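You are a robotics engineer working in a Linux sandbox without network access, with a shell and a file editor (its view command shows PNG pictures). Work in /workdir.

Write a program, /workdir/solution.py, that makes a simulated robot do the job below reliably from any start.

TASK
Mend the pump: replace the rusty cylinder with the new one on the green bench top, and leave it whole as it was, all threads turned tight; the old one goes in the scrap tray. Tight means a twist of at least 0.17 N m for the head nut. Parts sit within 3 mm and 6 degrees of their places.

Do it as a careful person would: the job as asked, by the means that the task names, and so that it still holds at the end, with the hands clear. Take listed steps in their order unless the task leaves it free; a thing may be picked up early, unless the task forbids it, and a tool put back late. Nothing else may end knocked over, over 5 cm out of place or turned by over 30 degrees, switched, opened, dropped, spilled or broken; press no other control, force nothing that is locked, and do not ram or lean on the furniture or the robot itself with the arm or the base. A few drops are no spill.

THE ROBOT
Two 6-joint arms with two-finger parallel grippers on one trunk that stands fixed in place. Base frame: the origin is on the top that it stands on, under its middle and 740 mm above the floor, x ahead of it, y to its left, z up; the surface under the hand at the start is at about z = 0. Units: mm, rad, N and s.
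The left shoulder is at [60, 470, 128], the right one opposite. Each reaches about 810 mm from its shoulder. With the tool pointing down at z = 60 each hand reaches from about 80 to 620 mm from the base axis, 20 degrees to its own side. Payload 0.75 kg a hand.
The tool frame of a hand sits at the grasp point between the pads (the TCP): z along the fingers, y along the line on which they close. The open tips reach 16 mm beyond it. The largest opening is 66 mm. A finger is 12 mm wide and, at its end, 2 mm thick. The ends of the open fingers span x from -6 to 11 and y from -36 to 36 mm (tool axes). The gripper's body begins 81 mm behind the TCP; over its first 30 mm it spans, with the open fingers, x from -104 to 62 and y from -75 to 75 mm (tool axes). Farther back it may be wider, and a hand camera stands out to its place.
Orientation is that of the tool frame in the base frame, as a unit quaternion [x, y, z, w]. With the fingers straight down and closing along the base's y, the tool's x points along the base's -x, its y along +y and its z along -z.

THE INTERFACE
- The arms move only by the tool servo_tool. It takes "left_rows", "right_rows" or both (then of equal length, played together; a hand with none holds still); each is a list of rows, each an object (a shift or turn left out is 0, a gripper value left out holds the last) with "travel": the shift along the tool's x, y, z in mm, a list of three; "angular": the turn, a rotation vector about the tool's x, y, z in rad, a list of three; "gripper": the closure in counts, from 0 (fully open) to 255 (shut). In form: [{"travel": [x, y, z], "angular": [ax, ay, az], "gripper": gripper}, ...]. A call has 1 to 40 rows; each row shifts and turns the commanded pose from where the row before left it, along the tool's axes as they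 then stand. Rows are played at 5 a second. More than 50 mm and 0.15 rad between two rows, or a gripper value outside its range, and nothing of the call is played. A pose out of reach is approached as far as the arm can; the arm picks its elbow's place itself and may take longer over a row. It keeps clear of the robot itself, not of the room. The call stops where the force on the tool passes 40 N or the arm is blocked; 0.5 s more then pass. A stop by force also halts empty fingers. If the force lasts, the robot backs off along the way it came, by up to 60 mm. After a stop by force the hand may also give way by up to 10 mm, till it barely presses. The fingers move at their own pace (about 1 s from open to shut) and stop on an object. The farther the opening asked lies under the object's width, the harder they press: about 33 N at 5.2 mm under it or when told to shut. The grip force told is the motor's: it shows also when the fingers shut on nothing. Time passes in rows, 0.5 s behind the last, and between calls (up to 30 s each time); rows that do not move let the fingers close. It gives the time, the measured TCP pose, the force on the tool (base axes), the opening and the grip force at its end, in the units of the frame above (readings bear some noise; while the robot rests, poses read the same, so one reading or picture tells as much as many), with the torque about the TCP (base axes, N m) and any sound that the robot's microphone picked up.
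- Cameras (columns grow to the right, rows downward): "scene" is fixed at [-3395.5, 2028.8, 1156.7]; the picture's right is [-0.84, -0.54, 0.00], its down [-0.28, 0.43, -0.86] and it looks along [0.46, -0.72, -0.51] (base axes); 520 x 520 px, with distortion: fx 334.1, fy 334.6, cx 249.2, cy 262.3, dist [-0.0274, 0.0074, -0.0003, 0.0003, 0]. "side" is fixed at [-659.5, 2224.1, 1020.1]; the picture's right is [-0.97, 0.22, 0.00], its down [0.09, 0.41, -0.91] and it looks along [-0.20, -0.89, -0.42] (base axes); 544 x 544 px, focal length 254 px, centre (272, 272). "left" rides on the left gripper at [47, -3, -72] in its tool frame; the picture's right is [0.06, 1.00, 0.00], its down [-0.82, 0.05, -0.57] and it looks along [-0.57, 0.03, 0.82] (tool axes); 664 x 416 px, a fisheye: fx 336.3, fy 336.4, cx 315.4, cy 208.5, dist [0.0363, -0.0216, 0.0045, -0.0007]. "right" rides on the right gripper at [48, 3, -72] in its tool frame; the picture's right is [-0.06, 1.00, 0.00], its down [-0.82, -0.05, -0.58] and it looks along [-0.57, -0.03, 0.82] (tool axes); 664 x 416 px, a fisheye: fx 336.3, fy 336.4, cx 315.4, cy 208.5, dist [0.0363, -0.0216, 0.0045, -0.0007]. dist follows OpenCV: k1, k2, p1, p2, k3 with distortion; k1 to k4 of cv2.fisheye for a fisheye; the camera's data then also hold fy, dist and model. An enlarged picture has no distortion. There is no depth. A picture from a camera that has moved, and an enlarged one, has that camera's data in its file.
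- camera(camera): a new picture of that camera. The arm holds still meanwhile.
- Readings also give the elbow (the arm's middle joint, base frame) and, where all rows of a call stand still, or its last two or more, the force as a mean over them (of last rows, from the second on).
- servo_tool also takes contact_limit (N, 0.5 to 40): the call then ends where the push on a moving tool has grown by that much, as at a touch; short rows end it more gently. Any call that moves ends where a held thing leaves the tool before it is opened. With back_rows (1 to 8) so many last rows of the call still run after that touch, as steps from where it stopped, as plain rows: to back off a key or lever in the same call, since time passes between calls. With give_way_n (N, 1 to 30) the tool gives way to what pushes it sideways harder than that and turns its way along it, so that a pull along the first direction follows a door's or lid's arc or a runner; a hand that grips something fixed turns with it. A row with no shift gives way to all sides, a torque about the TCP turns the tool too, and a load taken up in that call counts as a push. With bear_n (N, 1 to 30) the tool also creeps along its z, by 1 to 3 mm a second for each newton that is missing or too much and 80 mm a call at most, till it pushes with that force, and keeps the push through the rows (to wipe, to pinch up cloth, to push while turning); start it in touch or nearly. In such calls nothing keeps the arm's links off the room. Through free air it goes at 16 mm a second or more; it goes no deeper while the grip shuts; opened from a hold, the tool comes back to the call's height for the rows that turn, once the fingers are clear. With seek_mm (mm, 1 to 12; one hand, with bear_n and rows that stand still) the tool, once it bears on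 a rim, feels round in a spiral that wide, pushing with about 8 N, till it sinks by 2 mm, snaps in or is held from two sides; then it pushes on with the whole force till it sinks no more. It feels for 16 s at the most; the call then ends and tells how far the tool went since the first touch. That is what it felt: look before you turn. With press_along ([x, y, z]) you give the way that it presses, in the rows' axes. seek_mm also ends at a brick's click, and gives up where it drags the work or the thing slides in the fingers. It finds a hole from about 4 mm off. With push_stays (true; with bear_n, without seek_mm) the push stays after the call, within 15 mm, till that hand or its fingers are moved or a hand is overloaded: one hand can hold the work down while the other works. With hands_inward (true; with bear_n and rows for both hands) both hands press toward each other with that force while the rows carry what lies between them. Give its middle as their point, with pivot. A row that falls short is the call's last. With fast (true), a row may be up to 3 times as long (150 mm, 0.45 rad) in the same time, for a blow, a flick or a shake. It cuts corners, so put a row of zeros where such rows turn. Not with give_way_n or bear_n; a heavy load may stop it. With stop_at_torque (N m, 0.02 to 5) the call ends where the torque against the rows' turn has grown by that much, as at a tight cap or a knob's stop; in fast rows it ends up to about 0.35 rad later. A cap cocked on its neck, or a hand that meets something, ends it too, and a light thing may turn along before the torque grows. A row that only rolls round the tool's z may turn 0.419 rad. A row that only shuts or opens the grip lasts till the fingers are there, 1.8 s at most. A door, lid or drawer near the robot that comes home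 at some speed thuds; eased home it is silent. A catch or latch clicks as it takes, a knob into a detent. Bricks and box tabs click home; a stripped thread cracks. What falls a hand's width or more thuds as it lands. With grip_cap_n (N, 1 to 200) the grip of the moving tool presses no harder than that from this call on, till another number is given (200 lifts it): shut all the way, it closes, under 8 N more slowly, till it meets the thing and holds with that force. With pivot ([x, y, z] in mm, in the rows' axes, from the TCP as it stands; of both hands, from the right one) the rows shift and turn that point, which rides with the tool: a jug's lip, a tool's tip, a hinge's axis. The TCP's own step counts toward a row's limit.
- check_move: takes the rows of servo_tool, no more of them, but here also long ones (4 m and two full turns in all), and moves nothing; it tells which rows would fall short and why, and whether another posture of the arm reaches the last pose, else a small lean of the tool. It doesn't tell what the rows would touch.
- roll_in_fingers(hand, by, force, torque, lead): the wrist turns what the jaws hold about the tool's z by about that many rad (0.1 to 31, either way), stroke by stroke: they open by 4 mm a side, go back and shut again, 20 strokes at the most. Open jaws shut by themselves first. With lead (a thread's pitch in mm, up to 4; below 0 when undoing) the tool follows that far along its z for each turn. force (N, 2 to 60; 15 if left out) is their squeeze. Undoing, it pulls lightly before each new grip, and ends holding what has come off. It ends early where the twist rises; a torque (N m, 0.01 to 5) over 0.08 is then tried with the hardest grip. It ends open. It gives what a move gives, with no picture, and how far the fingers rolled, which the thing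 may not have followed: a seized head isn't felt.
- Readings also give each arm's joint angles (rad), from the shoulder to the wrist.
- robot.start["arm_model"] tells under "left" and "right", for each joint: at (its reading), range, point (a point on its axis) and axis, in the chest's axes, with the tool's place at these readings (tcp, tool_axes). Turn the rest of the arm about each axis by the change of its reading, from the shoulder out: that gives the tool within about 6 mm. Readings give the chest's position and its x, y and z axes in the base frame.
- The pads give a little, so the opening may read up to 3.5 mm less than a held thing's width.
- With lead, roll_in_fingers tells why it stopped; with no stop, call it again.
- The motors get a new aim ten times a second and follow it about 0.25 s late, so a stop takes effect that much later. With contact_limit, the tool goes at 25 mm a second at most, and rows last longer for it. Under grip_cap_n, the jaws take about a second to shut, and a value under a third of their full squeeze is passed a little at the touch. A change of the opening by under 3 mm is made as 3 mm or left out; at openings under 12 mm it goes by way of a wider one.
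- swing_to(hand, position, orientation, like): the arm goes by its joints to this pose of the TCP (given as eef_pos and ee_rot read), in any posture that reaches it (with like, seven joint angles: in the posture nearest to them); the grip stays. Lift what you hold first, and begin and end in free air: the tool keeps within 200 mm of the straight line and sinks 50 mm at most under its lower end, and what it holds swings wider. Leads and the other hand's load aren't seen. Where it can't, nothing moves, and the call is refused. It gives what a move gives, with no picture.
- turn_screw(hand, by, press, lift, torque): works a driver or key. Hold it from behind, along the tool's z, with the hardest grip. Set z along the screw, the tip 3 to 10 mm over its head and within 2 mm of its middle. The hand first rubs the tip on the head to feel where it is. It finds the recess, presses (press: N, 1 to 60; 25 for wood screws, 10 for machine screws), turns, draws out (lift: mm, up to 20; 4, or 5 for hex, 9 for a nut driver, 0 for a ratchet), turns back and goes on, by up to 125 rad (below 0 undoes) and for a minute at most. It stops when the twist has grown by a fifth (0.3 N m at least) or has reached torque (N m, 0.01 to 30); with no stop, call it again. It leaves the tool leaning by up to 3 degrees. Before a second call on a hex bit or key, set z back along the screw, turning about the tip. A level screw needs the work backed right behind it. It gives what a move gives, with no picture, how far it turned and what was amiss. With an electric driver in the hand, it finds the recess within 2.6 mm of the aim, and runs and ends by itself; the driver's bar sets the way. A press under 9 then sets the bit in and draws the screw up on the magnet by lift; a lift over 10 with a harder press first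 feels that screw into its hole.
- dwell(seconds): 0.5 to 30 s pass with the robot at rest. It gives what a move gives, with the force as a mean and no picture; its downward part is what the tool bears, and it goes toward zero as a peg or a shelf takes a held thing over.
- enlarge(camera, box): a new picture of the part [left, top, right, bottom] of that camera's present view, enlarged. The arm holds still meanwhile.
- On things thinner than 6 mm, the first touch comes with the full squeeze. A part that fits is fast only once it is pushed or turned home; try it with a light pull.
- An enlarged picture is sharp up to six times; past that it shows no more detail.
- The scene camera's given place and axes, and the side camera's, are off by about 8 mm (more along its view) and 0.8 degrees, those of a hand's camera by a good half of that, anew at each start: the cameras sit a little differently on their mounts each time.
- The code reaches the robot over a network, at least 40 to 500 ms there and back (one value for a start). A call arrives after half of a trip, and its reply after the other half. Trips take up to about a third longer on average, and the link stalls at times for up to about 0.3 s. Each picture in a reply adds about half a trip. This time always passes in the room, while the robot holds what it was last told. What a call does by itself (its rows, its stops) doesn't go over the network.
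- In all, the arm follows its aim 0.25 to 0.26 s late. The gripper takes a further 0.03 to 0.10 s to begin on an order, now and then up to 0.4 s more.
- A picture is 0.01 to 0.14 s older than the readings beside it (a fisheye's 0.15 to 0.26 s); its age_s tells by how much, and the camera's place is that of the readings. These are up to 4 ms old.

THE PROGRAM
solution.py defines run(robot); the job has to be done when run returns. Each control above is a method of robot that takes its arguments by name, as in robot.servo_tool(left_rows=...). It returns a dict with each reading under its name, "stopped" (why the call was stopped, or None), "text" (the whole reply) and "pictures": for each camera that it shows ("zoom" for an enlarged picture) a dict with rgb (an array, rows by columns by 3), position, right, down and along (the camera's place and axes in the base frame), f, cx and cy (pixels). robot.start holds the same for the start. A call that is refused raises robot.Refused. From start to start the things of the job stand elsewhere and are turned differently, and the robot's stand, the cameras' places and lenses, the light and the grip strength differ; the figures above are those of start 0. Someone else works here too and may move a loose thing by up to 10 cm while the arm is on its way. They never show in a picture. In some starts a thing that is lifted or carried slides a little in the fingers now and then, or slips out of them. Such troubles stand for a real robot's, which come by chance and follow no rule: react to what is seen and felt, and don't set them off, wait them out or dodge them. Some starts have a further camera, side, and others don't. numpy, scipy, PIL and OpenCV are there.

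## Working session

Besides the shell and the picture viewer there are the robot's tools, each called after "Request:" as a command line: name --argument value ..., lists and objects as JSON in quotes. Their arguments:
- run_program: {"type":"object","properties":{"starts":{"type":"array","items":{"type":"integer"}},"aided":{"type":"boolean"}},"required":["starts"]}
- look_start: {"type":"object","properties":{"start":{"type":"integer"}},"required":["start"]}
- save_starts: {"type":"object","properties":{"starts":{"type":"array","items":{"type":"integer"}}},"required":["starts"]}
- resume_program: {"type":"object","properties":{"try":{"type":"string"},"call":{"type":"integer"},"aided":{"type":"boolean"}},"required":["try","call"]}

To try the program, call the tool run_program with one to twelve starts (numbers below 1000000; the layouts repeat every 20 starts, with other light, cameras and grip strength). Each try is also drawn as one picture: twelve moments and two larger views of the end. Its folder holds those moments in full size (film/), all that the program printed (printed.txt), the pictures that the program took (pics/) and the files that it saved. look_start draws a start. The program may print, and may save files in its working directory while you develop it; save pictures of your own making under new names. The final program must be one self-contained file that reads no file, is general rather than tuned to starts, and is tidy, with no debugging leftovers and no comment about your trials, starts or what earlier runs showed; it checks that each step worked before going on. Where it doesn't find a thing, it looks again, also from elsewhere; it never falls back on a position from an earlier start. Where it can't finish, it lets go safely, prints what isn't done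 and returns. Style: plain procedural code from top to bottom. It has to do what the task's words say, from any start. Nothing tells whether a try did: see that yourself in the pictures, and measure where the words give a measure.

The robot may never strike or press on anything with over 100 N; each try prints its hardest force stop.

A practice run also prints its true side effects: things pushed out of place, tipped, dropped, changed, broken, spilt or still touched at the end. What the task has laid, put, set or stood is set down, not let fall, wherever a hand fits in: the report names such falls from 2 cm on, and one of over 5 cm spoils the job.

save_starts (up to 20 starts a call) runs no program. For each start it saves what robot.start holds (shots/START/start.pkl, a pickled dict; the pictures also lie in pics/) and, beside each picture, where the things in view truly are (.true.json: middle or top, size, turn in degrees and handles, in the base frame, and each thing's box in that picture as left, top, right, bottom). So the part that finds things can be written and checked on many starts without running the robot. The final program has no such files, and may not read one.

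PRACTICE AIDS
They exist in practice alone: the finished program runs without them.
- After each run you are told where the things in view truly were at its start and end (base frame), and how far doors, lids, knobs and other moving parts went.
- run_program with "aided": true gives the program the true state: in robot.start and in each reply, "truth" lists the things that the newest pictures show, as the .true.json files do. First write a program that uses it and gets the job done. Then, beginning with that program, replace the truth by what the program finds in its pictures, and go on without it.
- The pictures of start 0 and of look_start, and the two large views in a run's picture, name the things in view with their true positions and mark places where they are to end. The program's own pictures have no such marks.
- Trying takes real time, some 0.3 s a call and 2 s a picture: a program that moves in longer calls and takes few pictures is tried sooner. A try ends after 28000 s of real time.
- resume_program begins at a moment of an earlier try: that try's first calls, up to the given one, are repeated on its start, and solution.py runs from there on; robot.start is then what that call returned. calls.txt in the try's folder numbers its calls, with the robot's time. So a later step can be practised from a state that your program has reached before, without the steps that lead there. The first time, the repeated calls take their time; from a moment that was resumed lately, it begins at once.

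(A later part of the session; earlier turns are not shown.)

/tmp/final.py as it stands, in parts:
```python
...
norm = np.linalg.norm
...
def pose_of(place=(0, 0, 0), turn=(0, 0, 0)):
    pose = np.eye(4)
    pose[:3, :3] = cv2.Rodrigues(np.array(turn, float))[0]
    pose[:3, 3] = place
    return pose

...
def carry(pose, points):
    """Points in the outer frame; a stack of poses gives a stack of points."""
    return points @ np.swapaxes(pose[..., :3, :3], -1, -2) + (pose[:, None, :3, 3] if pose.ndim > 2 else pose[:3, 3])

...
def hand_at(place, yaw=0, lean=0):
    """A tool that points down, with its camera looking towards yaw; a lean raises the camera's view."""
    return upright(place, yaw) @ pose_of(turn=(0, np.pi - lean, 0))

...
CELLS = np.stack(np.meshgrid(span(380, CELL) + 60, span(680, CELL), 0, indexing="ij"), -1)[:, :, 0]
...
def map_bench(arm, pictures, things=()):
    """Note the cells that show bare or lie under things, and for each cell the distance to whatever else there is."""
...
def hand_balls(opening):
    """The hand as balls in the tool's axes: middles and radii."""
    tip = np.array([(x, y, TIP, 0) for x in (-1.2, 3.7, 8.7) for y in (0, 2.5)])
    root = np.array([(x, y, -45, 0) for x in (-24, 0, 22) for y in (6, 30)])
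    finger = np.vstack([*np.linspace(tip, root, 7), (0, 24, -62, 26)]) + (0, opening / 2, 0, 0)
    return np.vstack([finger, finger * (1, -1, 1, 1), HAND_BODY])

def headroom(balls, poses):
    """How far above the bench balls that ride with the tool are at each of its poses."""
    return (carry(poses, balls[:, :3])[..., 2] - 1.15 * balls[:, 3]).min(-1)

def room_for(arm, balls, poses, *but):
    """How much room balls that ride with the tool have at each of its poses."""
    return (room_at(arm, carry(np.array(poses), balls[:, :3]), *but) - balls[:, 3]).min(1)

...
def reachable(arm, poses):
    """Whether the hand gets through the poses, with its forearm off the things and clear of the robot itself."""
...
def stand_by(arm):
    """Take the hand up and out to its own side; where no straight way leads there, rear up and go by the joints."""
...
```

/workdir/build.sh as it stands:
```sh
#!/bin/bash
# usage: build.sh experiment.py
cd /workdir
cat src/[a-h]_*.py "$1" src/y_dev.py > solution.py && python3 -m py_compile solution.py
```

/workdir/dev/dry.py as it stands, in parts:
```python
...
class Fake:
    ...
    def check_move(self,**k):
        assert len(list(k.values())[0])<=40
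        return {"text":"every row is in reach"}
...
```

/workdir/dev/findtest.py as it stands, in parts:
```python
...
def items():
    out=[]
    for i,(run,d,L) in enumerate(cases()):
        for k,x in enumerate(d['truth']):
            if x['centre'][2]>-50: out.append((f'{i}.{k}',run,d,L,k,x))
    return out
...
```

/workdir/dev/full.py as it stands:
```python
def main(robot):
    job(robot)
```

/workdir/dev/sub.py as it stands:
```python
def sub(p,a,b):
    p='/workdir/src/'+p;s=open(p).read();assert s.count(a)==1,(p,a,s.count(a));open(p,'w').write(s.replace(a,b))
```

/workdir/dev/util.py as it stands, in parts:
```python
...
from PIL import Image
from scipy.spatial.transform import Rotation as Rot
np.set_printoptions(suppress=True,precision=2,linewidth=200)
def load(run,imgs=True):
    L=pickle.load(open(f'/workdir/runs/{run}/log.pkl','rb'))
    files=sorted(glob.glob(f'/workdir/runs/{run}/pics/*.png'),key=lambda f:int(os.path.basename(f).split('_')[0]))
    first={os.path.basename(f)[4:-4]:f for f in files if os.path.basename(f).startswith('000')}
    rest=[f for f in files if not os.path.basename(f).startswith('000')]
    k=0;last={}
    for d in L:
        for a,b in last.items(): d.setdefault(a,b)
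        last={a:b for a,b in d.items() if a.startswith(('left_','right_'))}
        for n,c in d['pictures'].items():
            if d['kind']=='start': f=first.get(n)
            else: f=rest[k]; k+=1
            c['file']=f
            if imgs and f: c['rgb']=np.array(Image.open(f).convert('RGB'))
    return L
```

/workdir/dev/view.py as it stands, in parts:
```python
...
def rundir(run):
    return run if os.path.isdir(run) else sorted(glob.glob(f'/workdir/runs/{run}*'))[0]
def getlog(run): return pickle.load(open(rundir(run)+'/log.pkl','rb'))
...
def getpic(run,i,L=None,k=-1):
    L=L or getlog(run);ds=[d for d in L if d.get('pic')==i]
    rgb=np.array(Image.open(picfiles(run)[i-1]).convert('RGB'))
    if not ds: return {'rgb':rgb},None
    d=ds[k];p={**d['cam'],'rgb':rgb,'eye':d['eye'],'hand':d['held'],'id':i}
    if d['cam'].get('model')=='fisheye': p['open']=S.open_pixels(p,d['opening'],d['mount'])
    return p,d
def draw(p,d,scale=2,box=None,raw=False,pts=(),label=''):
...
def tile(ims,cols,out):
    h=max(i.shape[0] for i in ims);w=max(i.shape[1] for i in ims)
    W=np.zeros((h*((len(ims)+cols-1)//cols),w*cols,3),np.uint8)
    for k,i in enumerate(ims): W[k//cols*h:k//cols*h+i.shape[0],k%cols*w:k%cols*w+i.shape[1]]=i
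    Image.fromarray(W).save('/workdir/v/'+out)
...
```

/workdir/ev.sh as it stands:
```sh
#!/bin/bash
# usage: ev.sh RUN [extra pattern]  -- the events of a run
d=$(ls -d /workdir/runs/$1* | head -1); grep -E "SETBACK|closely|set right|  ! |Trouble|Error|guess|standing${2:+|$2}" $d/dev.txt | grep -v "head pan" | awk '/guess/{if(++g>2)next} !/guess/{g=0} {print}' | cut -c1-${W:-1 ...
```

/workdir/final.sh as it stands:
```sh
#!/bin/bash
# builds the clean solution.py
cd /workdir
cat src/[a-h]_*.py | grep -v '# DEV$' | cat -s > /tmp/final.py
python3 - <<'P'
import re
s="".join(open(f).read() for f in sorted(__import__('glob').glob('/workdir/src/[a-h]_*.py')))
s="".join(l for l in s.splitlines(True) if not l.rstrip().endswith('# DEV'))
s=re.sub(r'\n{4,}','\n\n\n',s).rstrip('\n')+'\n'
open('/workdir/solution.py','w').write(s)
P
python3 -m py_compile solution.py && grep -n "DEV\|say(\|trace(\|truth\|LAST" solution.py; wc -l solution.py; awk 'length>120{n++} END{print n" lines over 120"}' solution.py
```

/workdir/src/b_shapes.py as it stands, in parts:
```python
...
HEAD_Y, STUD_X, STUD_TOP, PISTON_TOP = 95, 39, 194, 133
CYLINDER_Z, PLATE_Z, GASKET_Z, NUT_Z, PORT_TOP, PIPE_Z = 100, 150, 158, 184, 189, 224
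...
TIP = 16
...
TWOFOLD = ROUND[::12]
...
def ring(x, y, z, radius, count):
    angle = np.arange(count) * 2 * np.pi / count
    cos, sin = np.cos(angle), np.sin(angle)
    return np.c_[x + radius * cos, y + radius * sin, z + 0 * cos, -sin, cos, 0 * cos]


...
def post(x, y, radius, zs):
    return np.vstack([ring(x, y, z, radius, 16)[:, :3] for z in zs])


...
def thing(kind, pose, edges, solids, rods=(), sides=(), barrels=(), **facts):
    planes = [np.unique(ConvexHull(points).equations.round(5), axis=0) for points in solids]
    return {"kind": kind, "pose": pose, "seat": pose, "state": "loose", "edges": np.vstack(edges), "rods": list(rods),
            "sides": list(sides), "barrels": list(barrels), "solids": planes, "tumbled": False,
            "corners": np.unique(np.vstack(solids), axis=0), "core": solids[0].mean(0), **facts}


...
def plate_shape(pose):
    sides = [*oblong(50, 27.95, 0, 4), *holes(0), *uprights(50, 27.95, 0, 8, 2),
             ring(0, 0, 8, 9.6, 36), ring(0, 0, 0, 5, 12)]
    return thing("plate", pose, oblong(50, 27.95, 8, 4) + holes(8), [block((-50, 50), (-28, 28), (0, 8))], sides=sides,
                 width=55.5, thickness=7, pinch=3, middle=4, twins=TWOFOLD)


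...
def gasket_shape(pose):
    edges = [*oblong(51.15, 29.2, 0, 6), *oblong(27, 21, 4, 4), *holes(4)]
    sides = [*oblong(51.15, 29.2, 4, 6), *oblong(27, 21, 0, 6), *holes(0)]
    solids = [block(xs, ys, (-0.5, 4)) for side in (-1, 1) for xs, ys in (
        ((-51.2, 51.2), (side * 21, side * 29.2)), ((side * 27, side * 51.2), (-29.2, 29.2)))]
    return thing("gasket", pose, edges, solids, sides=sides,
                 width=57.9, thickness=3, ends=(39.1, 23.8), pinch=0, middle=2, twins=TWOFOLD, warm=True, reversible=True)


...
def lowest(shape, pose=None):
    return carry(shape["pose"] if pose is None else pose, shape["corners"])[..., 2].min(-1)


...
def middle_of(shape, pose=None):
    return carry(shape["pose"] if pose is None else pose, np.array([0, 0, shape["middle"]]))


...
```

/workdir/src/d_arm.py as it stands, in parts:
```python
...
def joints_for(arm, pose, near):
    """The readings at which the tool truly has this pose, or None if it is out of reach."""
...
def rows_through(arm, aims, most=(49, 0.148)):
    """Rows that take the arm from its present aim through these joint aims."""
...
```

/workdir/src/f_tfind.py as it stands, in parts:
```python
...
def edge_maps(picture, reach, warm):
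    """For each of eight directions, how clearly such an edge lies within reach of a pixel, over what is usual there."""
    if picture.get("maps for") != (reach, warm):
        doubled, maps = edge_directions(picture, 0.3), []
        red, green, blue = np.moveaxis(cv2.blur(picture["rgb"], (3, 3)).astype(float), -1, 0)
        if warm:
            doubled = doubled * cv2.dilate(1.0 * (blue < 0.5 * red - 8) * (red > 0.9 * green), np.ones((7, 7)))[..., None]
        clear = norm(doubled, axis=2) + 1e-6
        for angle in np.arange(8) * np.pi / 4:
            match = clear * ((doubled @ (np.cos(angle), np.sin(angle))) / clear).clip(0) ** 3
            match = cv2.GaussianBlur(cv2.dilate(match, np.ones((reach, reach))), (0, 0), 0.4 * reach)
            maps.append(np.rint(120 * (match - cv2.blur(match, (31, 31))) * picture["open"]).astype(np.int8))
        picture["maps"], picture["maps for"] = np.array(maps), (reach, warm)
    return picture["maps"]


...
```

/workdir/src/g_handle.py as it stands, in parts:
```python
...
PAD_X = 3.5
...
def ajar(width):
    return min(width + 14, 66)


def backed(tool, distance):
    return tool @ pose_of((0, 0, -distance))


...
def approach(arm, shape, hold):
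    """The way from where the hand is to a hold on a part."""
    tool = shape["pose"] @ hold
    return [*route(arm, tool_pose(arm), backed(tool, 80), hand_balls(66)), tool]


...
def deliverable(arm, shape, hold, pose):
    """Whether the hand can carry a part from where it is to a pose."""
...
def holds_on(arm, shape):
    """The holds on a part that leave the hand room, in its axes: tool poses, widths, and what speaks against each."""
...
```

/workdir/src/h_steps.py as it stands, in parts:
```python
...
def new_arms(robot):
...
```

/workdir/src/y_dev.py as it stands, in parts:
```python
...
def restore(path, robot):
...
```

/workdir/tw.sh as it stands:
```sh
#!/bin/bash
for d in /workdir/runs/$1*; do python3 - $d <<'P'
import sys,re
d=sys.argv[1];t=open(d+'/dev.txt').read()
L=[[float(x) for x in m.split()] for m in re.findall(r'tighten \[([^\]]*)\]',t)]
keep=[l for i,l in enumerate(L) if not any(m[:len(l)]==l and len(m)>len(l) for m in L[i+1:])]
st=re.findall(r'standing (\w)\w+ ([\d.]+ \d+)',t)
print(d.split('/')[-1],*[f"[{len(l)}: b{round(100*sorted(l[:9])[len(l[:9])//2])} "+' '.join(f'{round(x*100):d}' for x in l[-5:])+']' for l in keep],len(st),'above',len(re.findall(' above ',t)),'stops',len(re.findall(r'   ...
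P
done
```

Request:
run_program --starts '[116,117,118,119]' --aided true

```text
start 116: the program ran to its end; ended at 988 s after 550 calls; force stops 0; side effects: none; picture: runs/041_start116/film.png
truly, at the start (base frame, mm): cylinder middle [297.0, 107.0, 25.0], turned 119.0 degrees; valve plate middle [175.0, 25.0, 154.0], turned -90.0 degrees; head gasket middle [175.0, 25.0, 160.0], turned -90.0 degrees; head cover middle [175.0, 25.0, 176.0], turned -90.0 degrees; cylinder middle [175.0, -165.0, 125.0], turned -90.0 degrees; valve plate middle [175.0, -165.0, 154.0], turned -90.0 degrees; head gasket middle [175.0, -165.0, 160.0], turned -90.0 degrees; head cover middle [175.0, -165.0, 175.0], turned -90.0 degrees; copper pipe middle [175.0, -70.0, 203.0], turned -90.0 degrees; head nut middle [136.0, 25.0, 194.0], turned -90.0 degrees; head nut middle [214.0, 25.0, 194.0], turned -90.0 degrees; head nut middle [136.0, -165.0, 194.0], turned -90.0 degrees; head nut middle [214.0, -165.0, 194.0], turned -90.0 degrees; rusty cylinder middle [175.0, 25.0, 125.0], turned -90.0 degrees; pump scrap top [179.0, 213.0, 4.0], turned -82.0 degrees; scrap tray middle [179.0, 213.0, 13.0], turned -82.0 degrees
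truly, at the end (base frame, mm): cylinder middle [176.0, 25.0, 125.0], turned 149.0 degrees; valve plate middle [176.0, 24.0, 154.0], turned -90.0 degrees; head gasket middle [176.0, 25.0, 160.0], turned -90.0 degrees; head cover middle [175.0, 25.0, 175.0], turned -90.0 degrees; cylinder middle [175.0, -165.0, 125.0], turned -90.0 degrees; valve plate middle [175.0, -165.0, 154.0], turned -90.0 degrees; head gasket middle [175.0, -165.0, 160.0], turned -90.0 degrees; head cover middle [175.0, -165.0, 175.0], turned -90.0 degrees; copper pipe middle [175.0, -69.0, 203.0], turned -90.0 degrees; head nut middle [136.0, 25.0, 194.0], turned -67.0 degrees; head nut middle [214.0, 25.0, 194.0], turned 124.0 degrees; head nut middle [136.0, -165.0, 194.0], turned -90.0 degrees; head nut middle [214.0, -165.0, 194.0], turned -90.0 degrees; rusty cylinder middle [179.0, 214.0, 29.0], turned -90.0 degrees; pump scrap top [179.0, 213.0, 4.0], turned -82.0 degrees; leaflet middle [381.0, -348.0, 133.0], turned -93.0 degrees
The pump is mended.

start 117: the program ran to its end; ended at 1006 s after 537 calls; force stops 0; side effects: none; picture: runs/041_start117/film.png
truly, at the start (base frame, mm): cylinder middle [296.0, 55.0, 25.0], turned -42.0 degrees; valve plate middle [175.0, 125.0, 154.0], turned -90.0 degrees; head gasket middle [175.0, 125.0, 160.0], turned -90.0 degrees; head cover middle [175.0, 125.0, 176.0], turned -90.0 degrees; cylinder middle [175.0, -65.0, 125.0], turned -90.0 degrees; valve plate middle [175.0, -65.0, 154.0], turned -90.0 degrees; head gasket middle [175.0, -65.0, 160.0], turned -90.0 degrees; head cover middle [175.0, -65.0, 175.0], turned -90.0 degrees; copper pipe middle [175.0, 30.0, 203.0], turned -90.0 degrees; head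 nut middle [136.0, 125.0, 194.0], turned -90.0 degrees; head nut middle [214.0, 125.0, 194.0], turned -90.0 degrees; rusty cylinder middle [175.0, 125.0, 125.0], turned -90.0 degrees; pump scrap top [244.0, 294.0, 4.0], turned -100.0 degrees; scrap tray middle [244.0, 294.0, 13.0], turned -100.0 degrees; leaflet middle [355.0, -233.0, 133.0], turned -90.0 degrees
truly, at the end (base frame, mm): cylinder middle [175.0, 124.0, 125.0], turned -12.0 degrees; valve plate middle [175.0, 126.0, 154.0], turned -90.0 degrees; head gasket middle [175.0, 124.0, 160.0], turned -90.0 degrees; head cover middle [175.0, 124.0, 175.0], turned -90.0 degrees; cylinder middle [175.0, -65.0, 125.0], turned -90.0 degrees; valve plate middle [175.0, -65.0, 154.0], turned -90.0 degrees; head gasket middle [175.0, -65.0, 160.0], turned -90.0 degrees; head cover middle [175.0, -65.0, 175.0], turned -90.0 degrees; copper pipe middle [175.0, 30.0, 203.0], turned -90.0 degrees; head nut middle [136.0, 125.0, 194.0], turned -32.0 degrees; head nut middle [214.0, 125.0, 194.0], turned 51.0 degrees; head nut middle [136.0, -65.0, 194.0], turned -90.0 degrees; head nut middle [214.0, -65.0, 194.0], turned -90.0 degrees; rusty cylinder middle [243.0, 293.0, 29.0], turned -60.0 degrees; pump scrap top [244.0, 294.0, 4.0], turned -100.0 degrees; leaflet middle [355.0, -233.0, 133.0], turned -90.0 degrees
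The pump is mended.

start 118: the program ran to its end; ended at 1003 s after 543 calls; force stops 0; side effects: none; picture: runs/041_start118/film.png
truly, at the start (base frame, mm): cylinder middle [57.0, -299.0, 25.0], turned 177.0 degrees; valve plate middle [175.0, 25.0, 154.0], turned -90.0 degrees; head gasket middle [175.0, 25.0, 160.0], turned -90.0 degrees; head cover middle [175.0, 25.0, 176.0], turned -90.0 degrees; cylinder middle [175.0, -165.0, 125.0], turned -90.0 degrees; head gasket middle [175.0, -165.0, 160.0], turned -90.0 degrees; head cover middle [175.0, -165.0, 175.0], turned -90.0 degrees; copper pipe middle [175.0, -70.0, 203.0], turned -90.0 degrees; head nut middle [136.0, 25.0, 194.0], turned -90.0 degrees; head nut middle [214.0, 25.0, 194.0], turned -90.0 degrees; head nut middle [136.0, -165.0, 194.0], turned -90.0 degrees; head nut middle [214.0, -165.0, 194.0], turned -90.0 degrees; rusty cylinder middle [175.0, 25.0, 125.0], turned -90.0 degrees; pump scrap top [227.0, 213.0, 4.0], turned -64.0 degrees; leaflet middle [352.0, -308.0, 133.0], turned -93.0 degrees; chip shield middle [200.0, 640.0, 29.0], turned 0.0 degrees
truly, at the end (base frame, mm): cylinder middle [175.0, 25.0, 125.0], turned 87.0 degrees; valve plate middle [175.0, 25.0, 154.0], turned -90.0 degrees; head gasket middle [175.0, 24.0, 160.0], turned -90.0 degrees; head cover middle [175.0, 24.0, 175.0], turned -90.0 degrees; cylinder middle [175.0, -165.0, 125.0], turned -90.0 degrees; valve plate middle [175.0, -165.0, 154.0], turned -90.0 degrees; head gasket middle [175.0, -165.0, 160.0], turned -90.0 degrees; head cover middle [175.0, -165.0, 175.0], turned -90.0 degrees; copper pipe middle [176.0, -71.0, 203.0], turned -90.0 degrees; head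 nut middle [136.0, 25.0, 194.0], turned -32.0 degrees; head nut middle [214.0, 25.0, 194.0], turned 35.0 degrees; head nut middle [136.0, -165.0, 194.0], turned -90.0 degrees; head nut middle [214.0, -165.0, 194.0], turned -90.0 degrees; rusty cylinder middle [227.0, 211.0, 29.0], turned -92.0 degrees; pump scrap top [228.0, 213.0, 4.0], turned -64.0 degrees; leaflet middle [352.0, -308.0, 133.0], turned -93.0 degrees
The pump is mended.

start 119: the program ran to its end; ended at 1214 s after 587 calls; force stops 0; side effects: none; picture: runs/041_start119/film.png
truly, at the start (base frame, mm): cylinder middle [87.0, -299.0, 25.0], turned 36.0 degrees; head gasket middle [175.0, 125.0, 160.0], turned -90.0 degrees; head cover middle [175.0, 125.0, 176.0], turned -90.0 degrees; cylinder middle [175.0, -65.0, 125.0], turned -90.0 degrees; valve plate middle [175.0, -65.0, 154.0], turned -90.0 degrees; head gasket middle [175.0, -65.0, 160.0], turned -90.0 degrees; head cover middle [175.0, -65.0, 175.0], turned -90.0 degrees; copper pipe middle [175.0, 30.0, 203.0], turned -90.0 degrees; head nut middle [136.0, 125.0, 194.0], turned -90.0 degrees; head nut middle [214.0, 125.0, 194.0], turned -90.0 degrees; head nut middle [214.0, -65.0, 194.0], turned -90.0 degrees; rusty cylinder middle [175.0, 125.0, 125.0], turned -90.0 degrees; pump scrap top [295.0, 299.0, 4.0], turned -58.0 degrees; leaflet middle [356.0, -256.0, 133.0], turned -91.0 degrees; scrap tray middle [295.0, 299.0, 13.0], turned -58.0 degrees
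truly, at the end (base frame, mm): cylinder middle [175.0, 126.0, 125.0], turned 114.0 degrees; valve plate middle [176.0, 125.0, 154.0], turned -90.0 degrees; head gasket middle [176.0, 124.0, 160.0], turned -90.0 degrees; head cover middle [176.0, 124.0, 175.0], turned -90.0 degrees; cylinder middle [175.0, -65.0, 125.0], turned -90.0 degrees; valve plate middle [175.0, -65.0, 154.0], turned -90.0 degrees; head gasket middle [175.0, -65.0, 160.0], turned -90.0 degrees; head cover middle [175.0, -65.0, 175.0], turned -90.0 degrees; copper pipe middle [175.0, 30.0, 203.0], turned -90.0 degrees; head nut middle [136.0, 125.0, 194.0], turned 37.0 degrees; head nut middle [214.0, 125.0, 194.0], turned -109.0 degrees; head nut middle [136.0, -65.0, 194.0], turned -90.0 degrees; head nut middle [214.0, -65.0, 194.0], turned -90.0 degrees; rusty cylinder middle [296.0, 301.0, 29.0], turned -90.0 degrees; pump scrap top [295.0, 299.0, 4.0], turned -58.0 degrees; leaflet middle [356.0, -256.0, 133.0], turned -91.0 degrees
Setback: the nut slipped out of the fingers.
The pump is mended.
```

```bash
cd /workdir; ./tw.sh 040; ./tw.sh 041; for r in 040_start114 040_start115 041_start119; do echo == $r; W=150 ./ev.sh $r | grep -v guess; done
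```

```text
040_start112 [22: b2 23 30 27 29 35] [19: b4 7 9 17 35 45] 2 above 6 stops 0
040_start113 [30: b3 23 26 23 29 33] [22: b4 5 6 10 15 48] 2 above 7 stops 0
040_start114 [15: b13 16 22 15 38 46] [21: b3 5 12 10 50 42] 2 above 7 stops 1
040_start115 [22: b7 22 28 34 33 35] [22: b3 8 6 12 14 46] 2 above 7 stops 3
041_start116 [27: b18 25 31 28 34 49] [29: b4 14 10 9 31 52] 2 above 6 stops 0
041_start117 [24: b11 30 33 35 38 46] [26: b5 20 11 15 27 42] 2 above 6 stops 0
041_start118 [27: b8 29 25 4 43 43] [28: b4 14 13 10 24 42] 2 above 6 stops 0
041_start119 [23: b2 16 15 20 32 29] [23: b4 17 10 9 26 50] 2 above 6 stops 1
== 040_start114
[36 p16]   standing tray 0.75 1281 [158. 186.  12.] 1
[36 p16]   standing cylinder 0.88 541 [ -55. -285.   25.] 0
[211 p51]   ! servo_tool stopped in row 9 (right hand): the held thing left the tool; the commanded pose is now the measured one []
[211 p51] SETBACK fit_cylinder the cylinder slipped out of the fingers
[233 p58] closely cylinder 3 0.77 0.40 [ -67. -282.   25.] 0
== 040_start115
[36 p16]   standing tray 0.80 741 [ 42. 294.  12.] 1
[36 p16]   standing cylinder 0.66 356 [  -6. -252.   25.] 0
[147 p35]   ! servo_tool stopped in row 11 (left hand): the held thing left the tool; the commanded pose is now the measured one []
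[147 p35] SETBACK strip_head the gasket slipped out of the fingers
[169 p42] closely cover 3 0.87 0.56 [  0.  94. 173.] 0
[226 p54]   ! servo_tool stopped in row 8 (left hand): the held thing left the tool; the commanded pose is now the measured one []
[226 p54] SETBACK scrap_cylinder the cylinder slipped out of the fingers
[248 p61] closely cylinder 3 0.91 0.49 [  0.  95. 125.] 180
[285 p69]   ! servo_tool stopped in row 8 (right hand): the held thing left the tool; the commanded pose is now the measured one []
[285 p69] SETBACK fit_cylinder the cylinder slipped out of the fingers
[307 p76] closely cylinder 3 0.73 0.38 [ -10. -254.   26.] 180
[399 p99] SETBACK build_head the gasket is not where it was
[421 p106] closely cover 3 0.83 0.58 [  1.  94. 196.] 2
[442 p113] closely gasket 3 0.85 0.39 [  0.  95. 160.] 0
== 041_start119
[36 p16]   standing tray 0.75 1000 [120. 270.  12.] 1
[36 p16]   standing cylinder 0.83 527 [ -88. -329.   25.] 0
[129 p30]   ! servo_tool stopped in row 4 (left hand): the held thing left the tool; the commanded pose is now the measured one []
[129 p30] SETBACK strip_head the nut slipped out of the fingers
[151 p37] closely nut 3 0.86 0.51 [ 39.  95. 205.] 0
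```

```bash
cd /workdir/dev; export OMP_NUM_THREADS=1; cat dry.py | head -40; cat > pole.py <<'E'
import sys; sys.path.insert(0,'/workdir')
from view import *
import dry
run='039_start104';L=getlog(run)
arms=S.restore(rundir(run)+'/ck_call546.pkl',dry.Fake())
for a in arms: print(a['name'],a['calibration'][:6])
base=S.pose_of((-125,20,0))
P=np.vstack([S.ring(0,0,z,r,48)[:,:3] for z,r in ((0,48),(36,48),(60,38),(75,36),(100,17),(150,17),(200,17))])
ims=[]
for i in (135,136,137,138):
    p,d=getpic(run,i,L)
    ims.append(draw(p,d,2,(250,60,560,400),True,pts=[(S.carry(base,P),(255,255,0))],label=str(i)))
tile(ims,2,'a.png')
E
python3 pole.py
```

```text
"""kinematic dry run with a fake robot"""
import sys,pickle,time; sys.path.insert(0,'/workdir')
import numpy as np
import solution as S
class Fake:
    Refused=KeyError
    def check_move(self,**k):
        assert len(list(k.values())[0])<=40
        return {"text":"every row is in reach"}
ROWS=[0]
def send(arm,rows,**o):
    ROWS[0]+=len(rows)
    arm['joints']=arm['aim'].copy()
    for r in rows:
        if 'gripper' in r: arm['opening']=66*(1-r['gripper']/255)
S.send=send
_grab=S.grab
def grab(arm,shape,hold,width):
    sf=S.set_fingers; S.set_fingers=lambda a,o: a.__setitem__('opening',width)
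    _grab(arm,shape,hold,width); S.set_fingers=sf
S.grab=grab
S.look=lambda arm,wide=False:None
S.spot=lambda *a:True
def check_grip(arm,p=None): arm['load']['pose']=S.tool_pose(arm)@arm['grip']
S.check_grip=check_grip
S.truth=lambda *a:None
S.slack=lambda a:''
S.learn_friction=lambda *a:None
def press_to(arm,pose,beyond,pace=2.5):
    S.move(arm,S.with_load(arm,pose),pace=pace);return 0
S.press_to=press_to
def tighten(arm,nut,goal):
    S.draw_back(arm,45);nut['pose']=S.on_stud(arm,nut,0)
S.tighten=tighten
def load_old(run):
    scene0,known,arms,side=S.restore(f'/workdir/runs/{run}/ck_survey.pkl',Fake())
    scene=S.whole_pump();bench={'known':known}
    scene['tray']=S.tray_shape(scene0['tray']['pose']);scene['new']=S.cylinder_shape(scene['cylinder',1]['seat']);scene['new']['pose']=scene0['new']['pose']
    S.map_bench(bench,scene,[])
    for a,o in zip(arms,arms[::-1]): a.update(scene=scene,bench=bench,other=o)
left [-137.23   19.21   -3.79    0.01   -0.01   -0.03]
right [-129.48   20.23   -0.52   -0.      0.      0.01]
```

View /workdir/v/a.png

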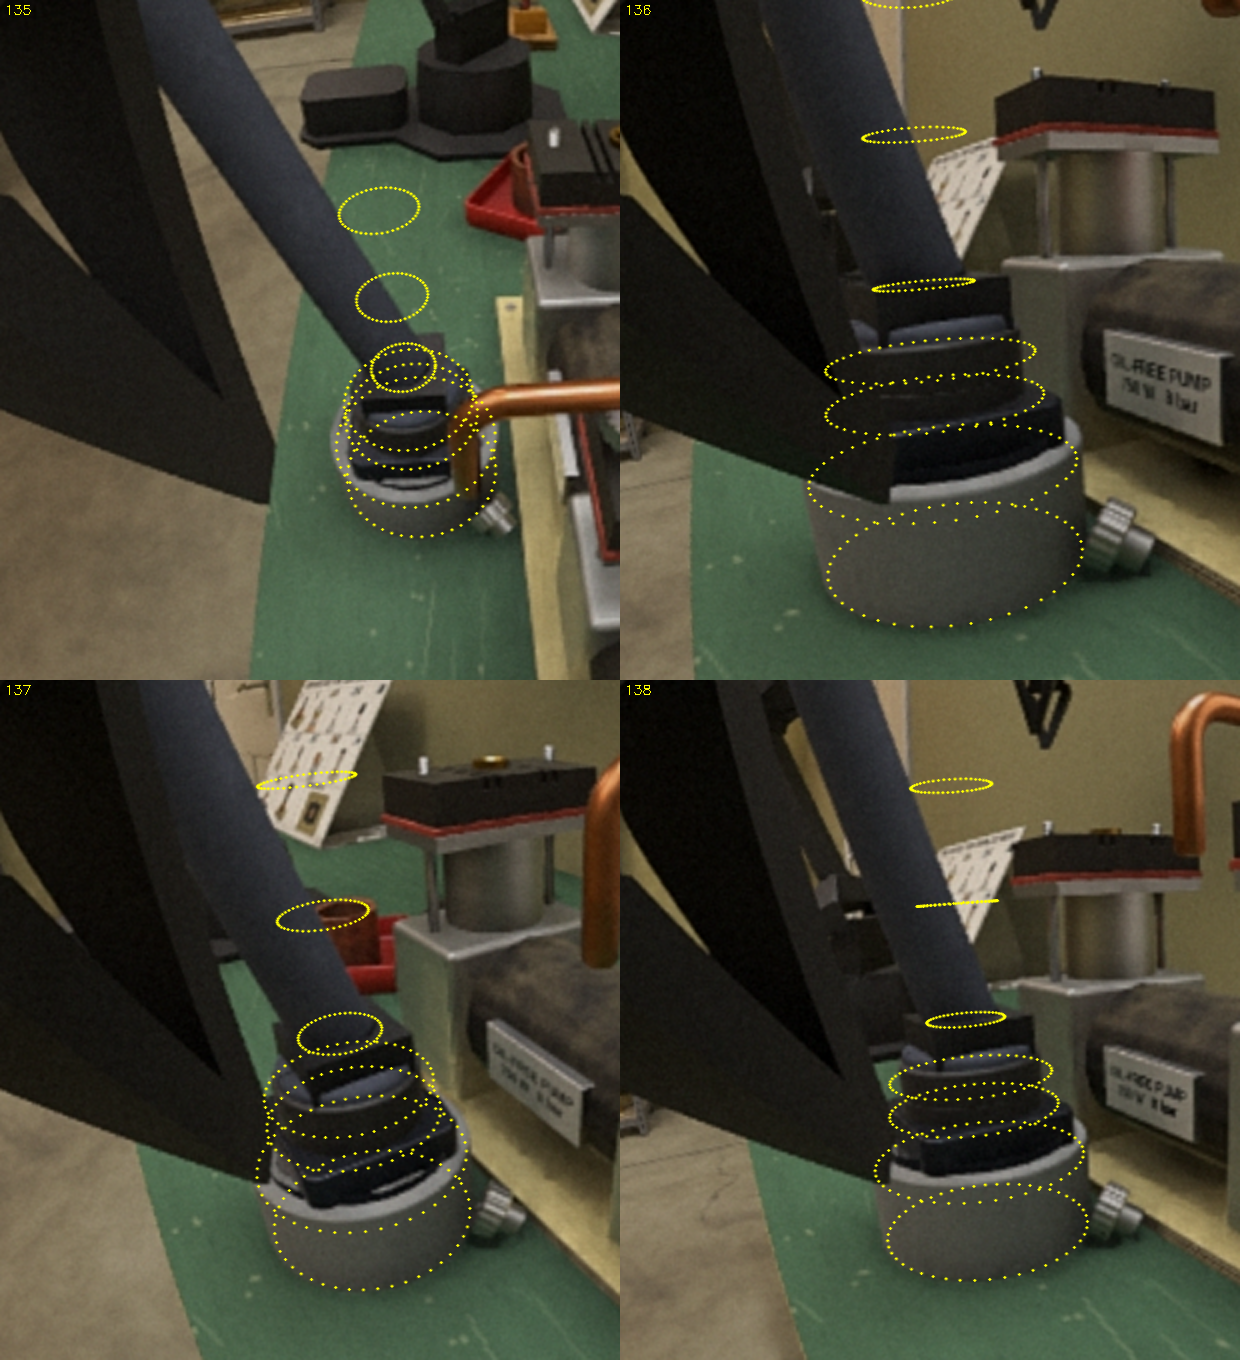

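```bash
cd /workdir/dev; export OMP_NUM_THREADS=1; cat > gapt.py <<'E'
import sys,time; sys.path.insert(0,'/workdir')
from view import *
import dry
run='039_start104'
arms=S.restore(rundir(run)+'/ck_call546.pkl',dry.Fake())
sc=arms[0]['scene']; nut=sc['nut',1,-1]; print(nut['state'],S.middle_of(nut),nut['pose'][:3,2])
nut['state']='loose'
for a in arms: S.stand_by(a)
def report(tag):
    t=time.time();f=S.holds_on(arms[0],nut)
    ok=[(h,w,c,a['name']) for h,w,c in f for a in arms if S.joints_for(a,nut['pose']@h,a['zero']) is not None]
    print(tag,len(f),len(ok),round(time.time()-t,1))
    for h,w,c,n in sorted(ok,key=lambda o:o[2])[:4]:
        T=nut['pose']@h;a=[a for a in arms if a['name']==n][0]
        print('   ',n,w,round(c),'z',T[:3,2],'y',T[:3,1],'x',T[:3,0],S.reachable(a,S.approach(a,nut,h)))
report('as is')
lean=S.pose_of((0,0,100),(0,-0.46,0))
trunk=S.thing('trunk',S.pose_of((-125,20,0)),[S.ring(0,0,0,48,48),S.ring(0,0,42,48,48)],[S.post(0,0,49,(0,43)),S.post(0,0,46,(43,56)),S.post(0,0,37,(56,101)),S.carry(lean,S.post(0,0,19,(0,400)))])
sc['trunk']=trunk
S.map_bench(arms[0],[],[]) if 0 else None
b=arms[0]['bench'];b['bare']|=S.norm(S.CELLS[...,:2]-(-125,20),axis=-1)<85
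import cv2
whole=cv2.morphologyEx(b['bare'].astype(np.uint8),cv2.MORPH_CLOSE,np.ones((7,7)))
rear,front=np.flatnonzero(whole.sum(1)*5>250)[[0,-1]];whole[front-2:]=0;whole[:rear+2]=1
b['free']=cv2.distanceTransform(np.pad(whole,1),cv2.DIST_L2,5)[1:-1,1:-1]*5
report('trunk')
pipe=sc.pop('pipe');report('no pipe');sc['pipe']=pipe
S.ajar=lambda w:min(w+8,66);report('ajar8')
nut['thickness']=19.5;report('axis')
S.ajar=lambda w:min(w+14,66);report('axis, ajar14')
E
python3 gapt.py
```

```text
lost [-82.7  -21.25  12.77] [-0.66  0.64  0.39]
as is 0 0 0.3
trunk 0 0 0.4
no pipe 0 0 0.4
ajar8 0 0 0.5
axis 0 0 0.5
axis, ajar14 0 0 0.4
```

```bash
cd /workdir/dev; export OMP_NUM_THREADS=1; python3 - <<'E'
import re
s=open('gapt.py').read()
s=s[:s.index("report('trunk')")].replace("report('as is')","")
s+='''
from scipy.spatial.transform import Rotation as R
mid=S.middle_of(nut)
def scan(opening,pt,tag,n=60000):
    rot=R.random(n,random_state=1).as_matrix();rot=rot[rot[:,2,2]<-0.1]
    T=np.tile(np.eye(4),(len(rot),1,1));T[:,:3,:3]=rot;T[:,:3,3]=pt-rot@np.array([3.5,0,16])
    balls=S.hand_balls(opening)
    T=T[S.headroom(balls,T)>-1]
    room=S.room_for(arms[0],balls,T,nut)
    o=np.argsort(-room)[:3000];out=[]
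    for i in o:
        for a in arms:
            if room[i]>-6 and len(out)<6 and S.joints_for(a,T[i],a['zero']) is not None: out.append((a['name'],round(room[i],1),T[i,:3,2],T[i,:3,1],T[i,:3,0]))
    print(tag,len(T),'best',room.max().round(1),(room>1).sum())
    for x in out: print('   ',*x)
scan(0,mid+(0,0,12),'shut on top')
scan(0,mid+(0,14,0),'shut behind')
scan(30,mid,'open 30 at middle')
scan(30,mid+(0,0,4),'open 30 above middle')
'''
open('gapt2.py','w').write(s)
E
python3 gapt2.py
```

```text
lost [-82.7  -21.25  12.77] [-0.66  0.64  0.39]
shut on top 16157 best 6.0 162
    right 6.0 [ 0.38  0.71 -0.59] [ 0.68 -0.65 -0.34] [0.63 0.27 0.73]
    right 5.9 [ 0.27  0.77 -0.58] [ 0.46 -0.63 -0.63] [0.84 0.1  0.53]
    right 5.8 [ 0.39  0.7  -0.6 ] [ 0.68 -0.66 -0.33] [0.63 0.28 0.73]
    right 5.8 [ 0.31  0.78 -0.54] [ 0.5  -0.62 -0.6 ] [0.81 0.09 0.58]
    right 5.5 [ 0.37  0.7  -0.61] [ 0.81 -0.56 -0.15] [0.45 0.44 0.78]
    right 5.5 [ 0.26  0.79 -0.55] [ 0.5  -0.6  -0.63] [0.83 0.11 0.55]
shut behind 13678 best -3.9 0
    right -3.9 [ 0.29  0.7  -0.65] [ 0.77 -0.57 -0.27] [0.56 0.43 0.71]
    right -3.9 [ 0.23  0.73 -0.64] [-0.51 -0.47 -0.72] [ 0.83 -0.49 -0.26]
    right -4.0 [ 0.22  0.82 -0.53] [-0.63 -0.29 -0.72] [ 0.74 -0.5  -0.45]
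    right -4.8 [ 0.18  0.8  -0.57] [ 0.41 -0.59 -0.69] [0.89 0.11 0.43]
    right -4.8 [ 0.3   0.75 -0.59] [-0.54 -0.37 -0.75] [ 0.78 -0.55 -0.3 ]
    right -5.0 [ 0.32  0.72 -0.62] [-0.53 -0.41 -0.74] [ 0.79 -0.56 -0.25]
open 30 at middle 12408 best 2.0 3
    right 2.0 [ 0.47  0.6  -0.65] [0.53 0.4  0.75] [-0.71  0.7   0.13]
    right 1.6 [ 0.37  0.68 -0.63] [-0.72 -0.22 -0.66] [ 0.59 -0.7  -0.41]
    right 1.5 [ 0.44  0.42 -0.79] [0.63 0.49 0.61] [-0.64  0.76  0.05]
    right 0.7 [ 0.42  0.61 -0.68] [-0.72 -0.24 -0.66] [ 0.56 -0.76 -0.34]
    right 0.4 [ 0.44  0.63 -0.64] [0.73 0.17 0.66] [-0.53  0.76  0.38]
    right 0.3 [ 0.49  0.44 -0.75] [-0.66 -0.38 -0.65] [ 0.57 -0.82 -0.1 ]
open 30 above middle 14054 best 5.0 16
    right 5.0 [ 0.33  0.76 -0.56] [-0.55 -0.33 -0.77] [ 0.77 -0.57 -0.31]
    right 3.9 [ 0.49  0.67 -0.57] [-0.51 -0.31 -0.8 ] [ 0.71 -0.68 -0.19]
    right 3.4 [ 0.51  0.64 -0.57] [-0.51 -0.31 -0.8 ] [ 0.7  -0.7  -0.17]
    right 2.8 [ 0.3   0.81 -0.51] [-0.64 -0.23 -0.73] [ 0.71 -0.54 -0.45]
    right 2.8 [ 0.43  0.7  -0.56] [0.59 0.25 0.77] [-0.68  0.67  0.31]
    right 2.5 [ 0.3   0.75 -0.59] [-0.54 -0.37 -0.75] [ 0.78 -0.55 -0.3 ]
```

```bash
cd /workdir; cat > dev/probe.py <<'E'
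def main(robot):
    arms = new_arms(robot)
    arm = arms[1]
    def tool(z, y, tip):
        z = np.array(z) / norm(z); y = np.array(y) - np.dot(y, z) * z; y /= norm(y)
        T = np.eye(4); T[:3, :3] = np.c_[np.cross(y, z), y, z]; T[:3, 3] = tip - T[:3, :3] @ (3.5, 0, 16)
        return T
    for z, y in (([0.47, 0.6, -0.65], [0.53, 0.4, 0.75]), ([0.37, 0.68, -0.63], [-0.72, -0.22, -0.66]), ([0.38, 0.71, -0.59], [0.68, -0.65, -0.34]), ([0.38, 0.71, -0.59], [-0.68, 0.65, 0.34])):
        for back in (60, 30, 15, 0):
            T = backed(tool(z, y, np.array([43, -42, 12.0])), back)
            j = joints_for(arm, T, arm["zero"])
            if j is None:
                print(z, y, back, "no ik"); continue
            path = np.linspace(arm["joints"], j, 14)
            rows = rows_through(arm, path[1:], most=(1e3, 9))
            t = robot.check_move(right_rows=rows)["text"]
            print(z, y, back, [l[:150] for l in t.split("\n") if not l.startswith(("clock", "left", "right", "chest"))][:1])
E
./build.sh dev/probe.py
```

```text
(no output)
```

Request:
run_program --starts '[104]' --aided true

```text
start 104: the program ran to its end; ended at 1 s after 16 calls; force stops 0; side effects: none; picture: runs/042_start104/film.png
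truly, at the start (base frame, mm): cylinder middle [164.0, -298.0, 25.0], turned 40.0 degrees; valve plate middle [125.0, 75.0, 154.0], turned -90.0 degrees; head gasket middle [125.0, 75.0, 160.0], turned -90.0 degrees; head cover middle [125.0, 75.0, 176.0], turned -90.0 degrees; valve plate middle [125.0, -115.0, 154.0], turned -90.0 degrees; head gasket middle [125.0, -115.0, 160.0], turned -90.0 degrees; head cover middle [125.0, -115.0, 175.0], turned -90.0 degrees; copper pipe middle [125.0, -20.0, 203.0], turned -90.0 degrees; head nut middle [164.0, 75.0, 194.0], turned -90.0 degrees; head nut middle [86.0, -115.0, 194.0], turned -90.0 degrees; head nut middle [164.0, -115.0, 194.0], turned -90.0 degrees; rusty cylinder middle [125.0, 75.0, 125.0], turned -90.0 degrees; pump scrap top [111.0, 282.0, 4.0], turned -121.0 degrees; leaflet middle [322.0, -326.0, 133.0], turned -91.0 degrees; chip shield middle [150.0, 690.0, 29.0], turned 0.0 degrees; scrap tray middle [111.0, 282.0, 13.0], turned -121.0 degrees
truly, at the end (base frame, mm): cylinder middle [164.0, -298.0, 25.0], turned 40.0 degrees; valve plate middle [125.0, 75.0, 154.0], turned -90.0 degrees; head gasket middle [125.0, 75.0, 160.0], turned -90.0 degrees; head cover middle [125.0, 75.0, 176.0], turned -90.0 degrees; valve plate middle [125.0, -115.0, 154.0], turned -90.0 degrees; head gasket middle [125.0, -115.0, 160.0], turned -90.0 degrees; head cover middle [125.0, -115.0, 175.0], turned -90.0 degrees; copper pipe middle [125.0, -20.0, 203.0], turned -90.0 degrees; head nut middle [164.0, 75.0, 194.0], turned -90.0 degrees; head nut middle [86.0, -115.0, 194.0], turned -90.0 degrees; head nut middle [164.0, -115.0, 194.0], turned -90.0 degrees; rusty cylinder middle [125.0, 75.0, 125.0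], turned -90.0 degrees; pump scrap top [111.0, 282.0, 4.0], turned -121.0 degrees; leaflet middle [322.0, -326.0, 133.0], turned -91.0 degrees; chip shield middle [150.0, 690.0, 29.0], turned 0.0 degrees; scrap tray middle [111.0, 282.0, 13.0], turned -121.0 degrees
[0.47, 0.6, -0.65] [0.53, 0.4, 0.75] 60 ['every row is in reach']
[0.47, 0.6, -0.65] [0.53, 0.4, 0.75] 30 []
[0.47, 0.6, -0.65] [0.53, 0.4, 0.75] 15 []
[0.47, 0.6, -0.65] [0.53, 0.4, 0.75] 0 []
[0.37, 0.68, -0.63] [-0.72, -0.22, -0.66] 60 ['every row is in reach']
[0.37, 0.68, -0.63] [-0.72, -0.22, -0.66] 30 []
[0.37, 0.68, -0.63] [-0.72, -0.22, -0.66] 15 []
[0.37, 0.68, -0.63] [-0.72, -0.22, -0.66] 0 []
[0.38, 0.71, -0.59] [0.68, -0.65, -0.34] 60 []
[0.38, 0.71, -0.59] [0.68, -0.65, -0.34] 30 []
[0.38, 0.71, -0.59] [0.68, -0.65, -0.34] 15 []
[0.38, 0.71, -0.59] [0.68, -0.65, -0.34] 0 []
[0.38, 0.71, -0.59] [-0.68, 0.65, 0.34] 60 ['every row is in reach']
[0.38, 0.71, -0.59] [-0.68, 0.65, 0.34] 30 []
[0.38, 0.71, -0.59] [-0.68, 0.65, 0.34] 15 []
[0.38, 0.71, -0.59] [-0.68, 0.65, 0.34] 0 []
```

```bash
cd /workdir; ./final.sh; awk 'length>120{print FILENAME":"FNR": "$0}' src/[a-h]_*.py | grep -v "# DEV$"; cat dev/sub.py
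```

```text
2026 solution.py
9 lines over 120
src/b_shapes.py:108:                  width=57.9, thickness=3, ends=(39.1, 23.8), pinch=0, middle=2, twins=TWOFOLD, warm=True, reversible=True)
src/f_tfind.py:22:             doubled = doubled * cv2.dilate(1.0 * (blue < 0.5 * red - 8) * (red > 0.9 * green), np.ones((7, 7)))[..., None]
src/g_handle.py:133:     return next((pose for pose in poses[:12] + poses[12:120:3] + poses[120::30] if deliverable(arm, shape, hold, pose)), None)
src/g_handle.py:215:     ways = np.array([hand_at((x, 0, 0), 0, lean) @ pose_of((-PAD_X, 0, depth - TIP)) for x, _, depth, _, lean, _ in steps])
src/g_handle.py:247:     room = np.array([headroom(hand_balls(ajar(width)), tools) for width in widths]) - np.array([lowest(shape, row) for row in lying])
src/h_steps.py:168:     for name in (("nut", side, -1), ("nut", side, 1), *((kind, side) for kind in ("cover", "gasket", "valve", "plate"))):
src/h_steps.py:214:                     options.append((min(rooms[index], 20) - 30 * lean + 5 * (arm is arms[0]), arm, hold, poses[index], seat))
src/h_steps.py:244:     for kind, entry in (("plate", STUD_TOP - 1), ("valve", PLATE_Z + 4), ("gasket", STUD_TOP - 1), ("cover", STUD_TOP - 5)):
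src/h_steps.py:347:     if mate and norm(middle_of(shape) - middle_of(shape, mate["pose"])) < 2 and not (shape["tumbled"] or mate["tumbled"]):
def sub(p,a,b):
    p='/workdir/src/'+p;s=open(p).read();assert s.count(a)==1,(p,a,s.count(a));open(p,'w').write(s.replace(a,b))
```

```bash
cd /workdir/dev; cp -r ../src ../src_v3; python3 - <<'E'
from sub import sub
sub('b_shapes.py','''    return thing("gasket", pose, edges, solids, sides=sides,
                 width=57.9, thickness=3, ends=(39.1, 23.8), pinch=0, middle=2, twins=TWOFOLD, warm=True, reversible=True)''',
'''    return thing("gasket", pose, edges, solids, sides=sides, warm=True, reversible=True,
                 width=57.9, thickness=3, ends=(39.1, 23.8), pinch=0, middle=2, twins=TWOFOLD)''')
sub('f_tfind.py','''        red, green, blue = np.moveaxis(cv2.blur(picture["rgb"], (3, 3)).astype(float), -1, 0)
        if warm:
            doubled = doubled * cv2.dilate(1.0 * (blue < 0.5 * red - 8) * (red > 0.9 * green), np.ones((7, 7)))[..., None]
''','''        if warm:
            red, green, blue = np.moveaxis(cv2.blur(picture["rgb"], (3, 3)).astype(float), -1, 0)
            reddish = (blue < 0.5 * red - 8) & (red > 0.9 * green)
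            doubled = doubled * cv2.dilate(reddish.astype(float), np.ones((7, 7)))[..., None]
''')
sub('g_handle.py','''    return next((pose for pose in poses[:12] + poses[12:120:3] + poses[120::30] if deliverable(arm, shape, hold, pose)), None)''',
'''    thinned = poses[:12] + poses[12:120:3] + poses[120::30]
    return next((pose for pose in thinned if deliverable(arm, shape, hold, pose)), None)''')
sub('g_handle.py','''    ways = np.array([hand_at((x, 0, 0), 0, lean) @ pose_of((-PAD_X, 0, depth - TIP)) for x, _, depth, _, lean, _ in steps])''',
'''    ways = np.array([hand_at((x, 0, 0), 0, lean) @ pose_of((-PAD_X, 0, depth - TIP))
                     for x, _, depth, _, lean, _ in steps])''')
sub('g_handle.py','''    room = np.array([headroom(hand_balls(ajar(width)), tools) for width in widths]) - np.array([lowest(shape, row) for row in lying])''',
'''    room = np.array([headroom(hand_balls(ajar(width)), tools) - lowest(shape, poses)
                     for width, poses in zip(widths, lying)])''')
sub('h_steps.py','''    for name in (("nut", side, -1), ("nut", side, 1), *((kind, side) for kind in ("cover", "gasket", "valve", "plate"))):
''','''    nuts = [("nut", side, end) for end in (-1, 1)]
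    for name in nuts + [(kind, side) for kind in ("cover", "gasket", "valve", "plate")]:
''')
sub('h_steps.py','''                    options.append((min(rooms[index], 20) - 30 * lean + 5 * (arm is arms[0]), arm, hold, poses[index], seat))
''','''                    merit = min(rooms[index], 20) - 30 * lean + 5 * (arm is arms[0])
                    options.append((merit, arm, hold, poses[index], seat))
''')
sub('h_steps.py','''    for kind, entry in (("plate", STUD_TOP - 1), ("valve", PLATE_Z + 4), ("gasket", STUD_TOP - 1), ("cover", STUD_TOP - 5)):
''','''    entries = {"plate": STUD_TOP - 1, "valve": PLATE_Z + 4, "gasket": STUD_TOP - 1, "cover": STUD_TOP - 5}
    for kind, entry in entries.items():
''')
sub('h_steps.py','''    if mate and norm(middle_of(shape) - middle_of(shape, mate["pose"])) < 2 and not (shape["tumbled"] or mate["tumbled"]):
''','''    together = mate and norm(middle_of(shape) - middle_of(shape, mate["pose"])) < 2
    if together and not (shape["tumbled"] or mate["tumbled"]):
''')
E
cd ..; ./final.sh; ./build.sh dev/full.py
```

```text
2034 solution.py
 lines over 120
```

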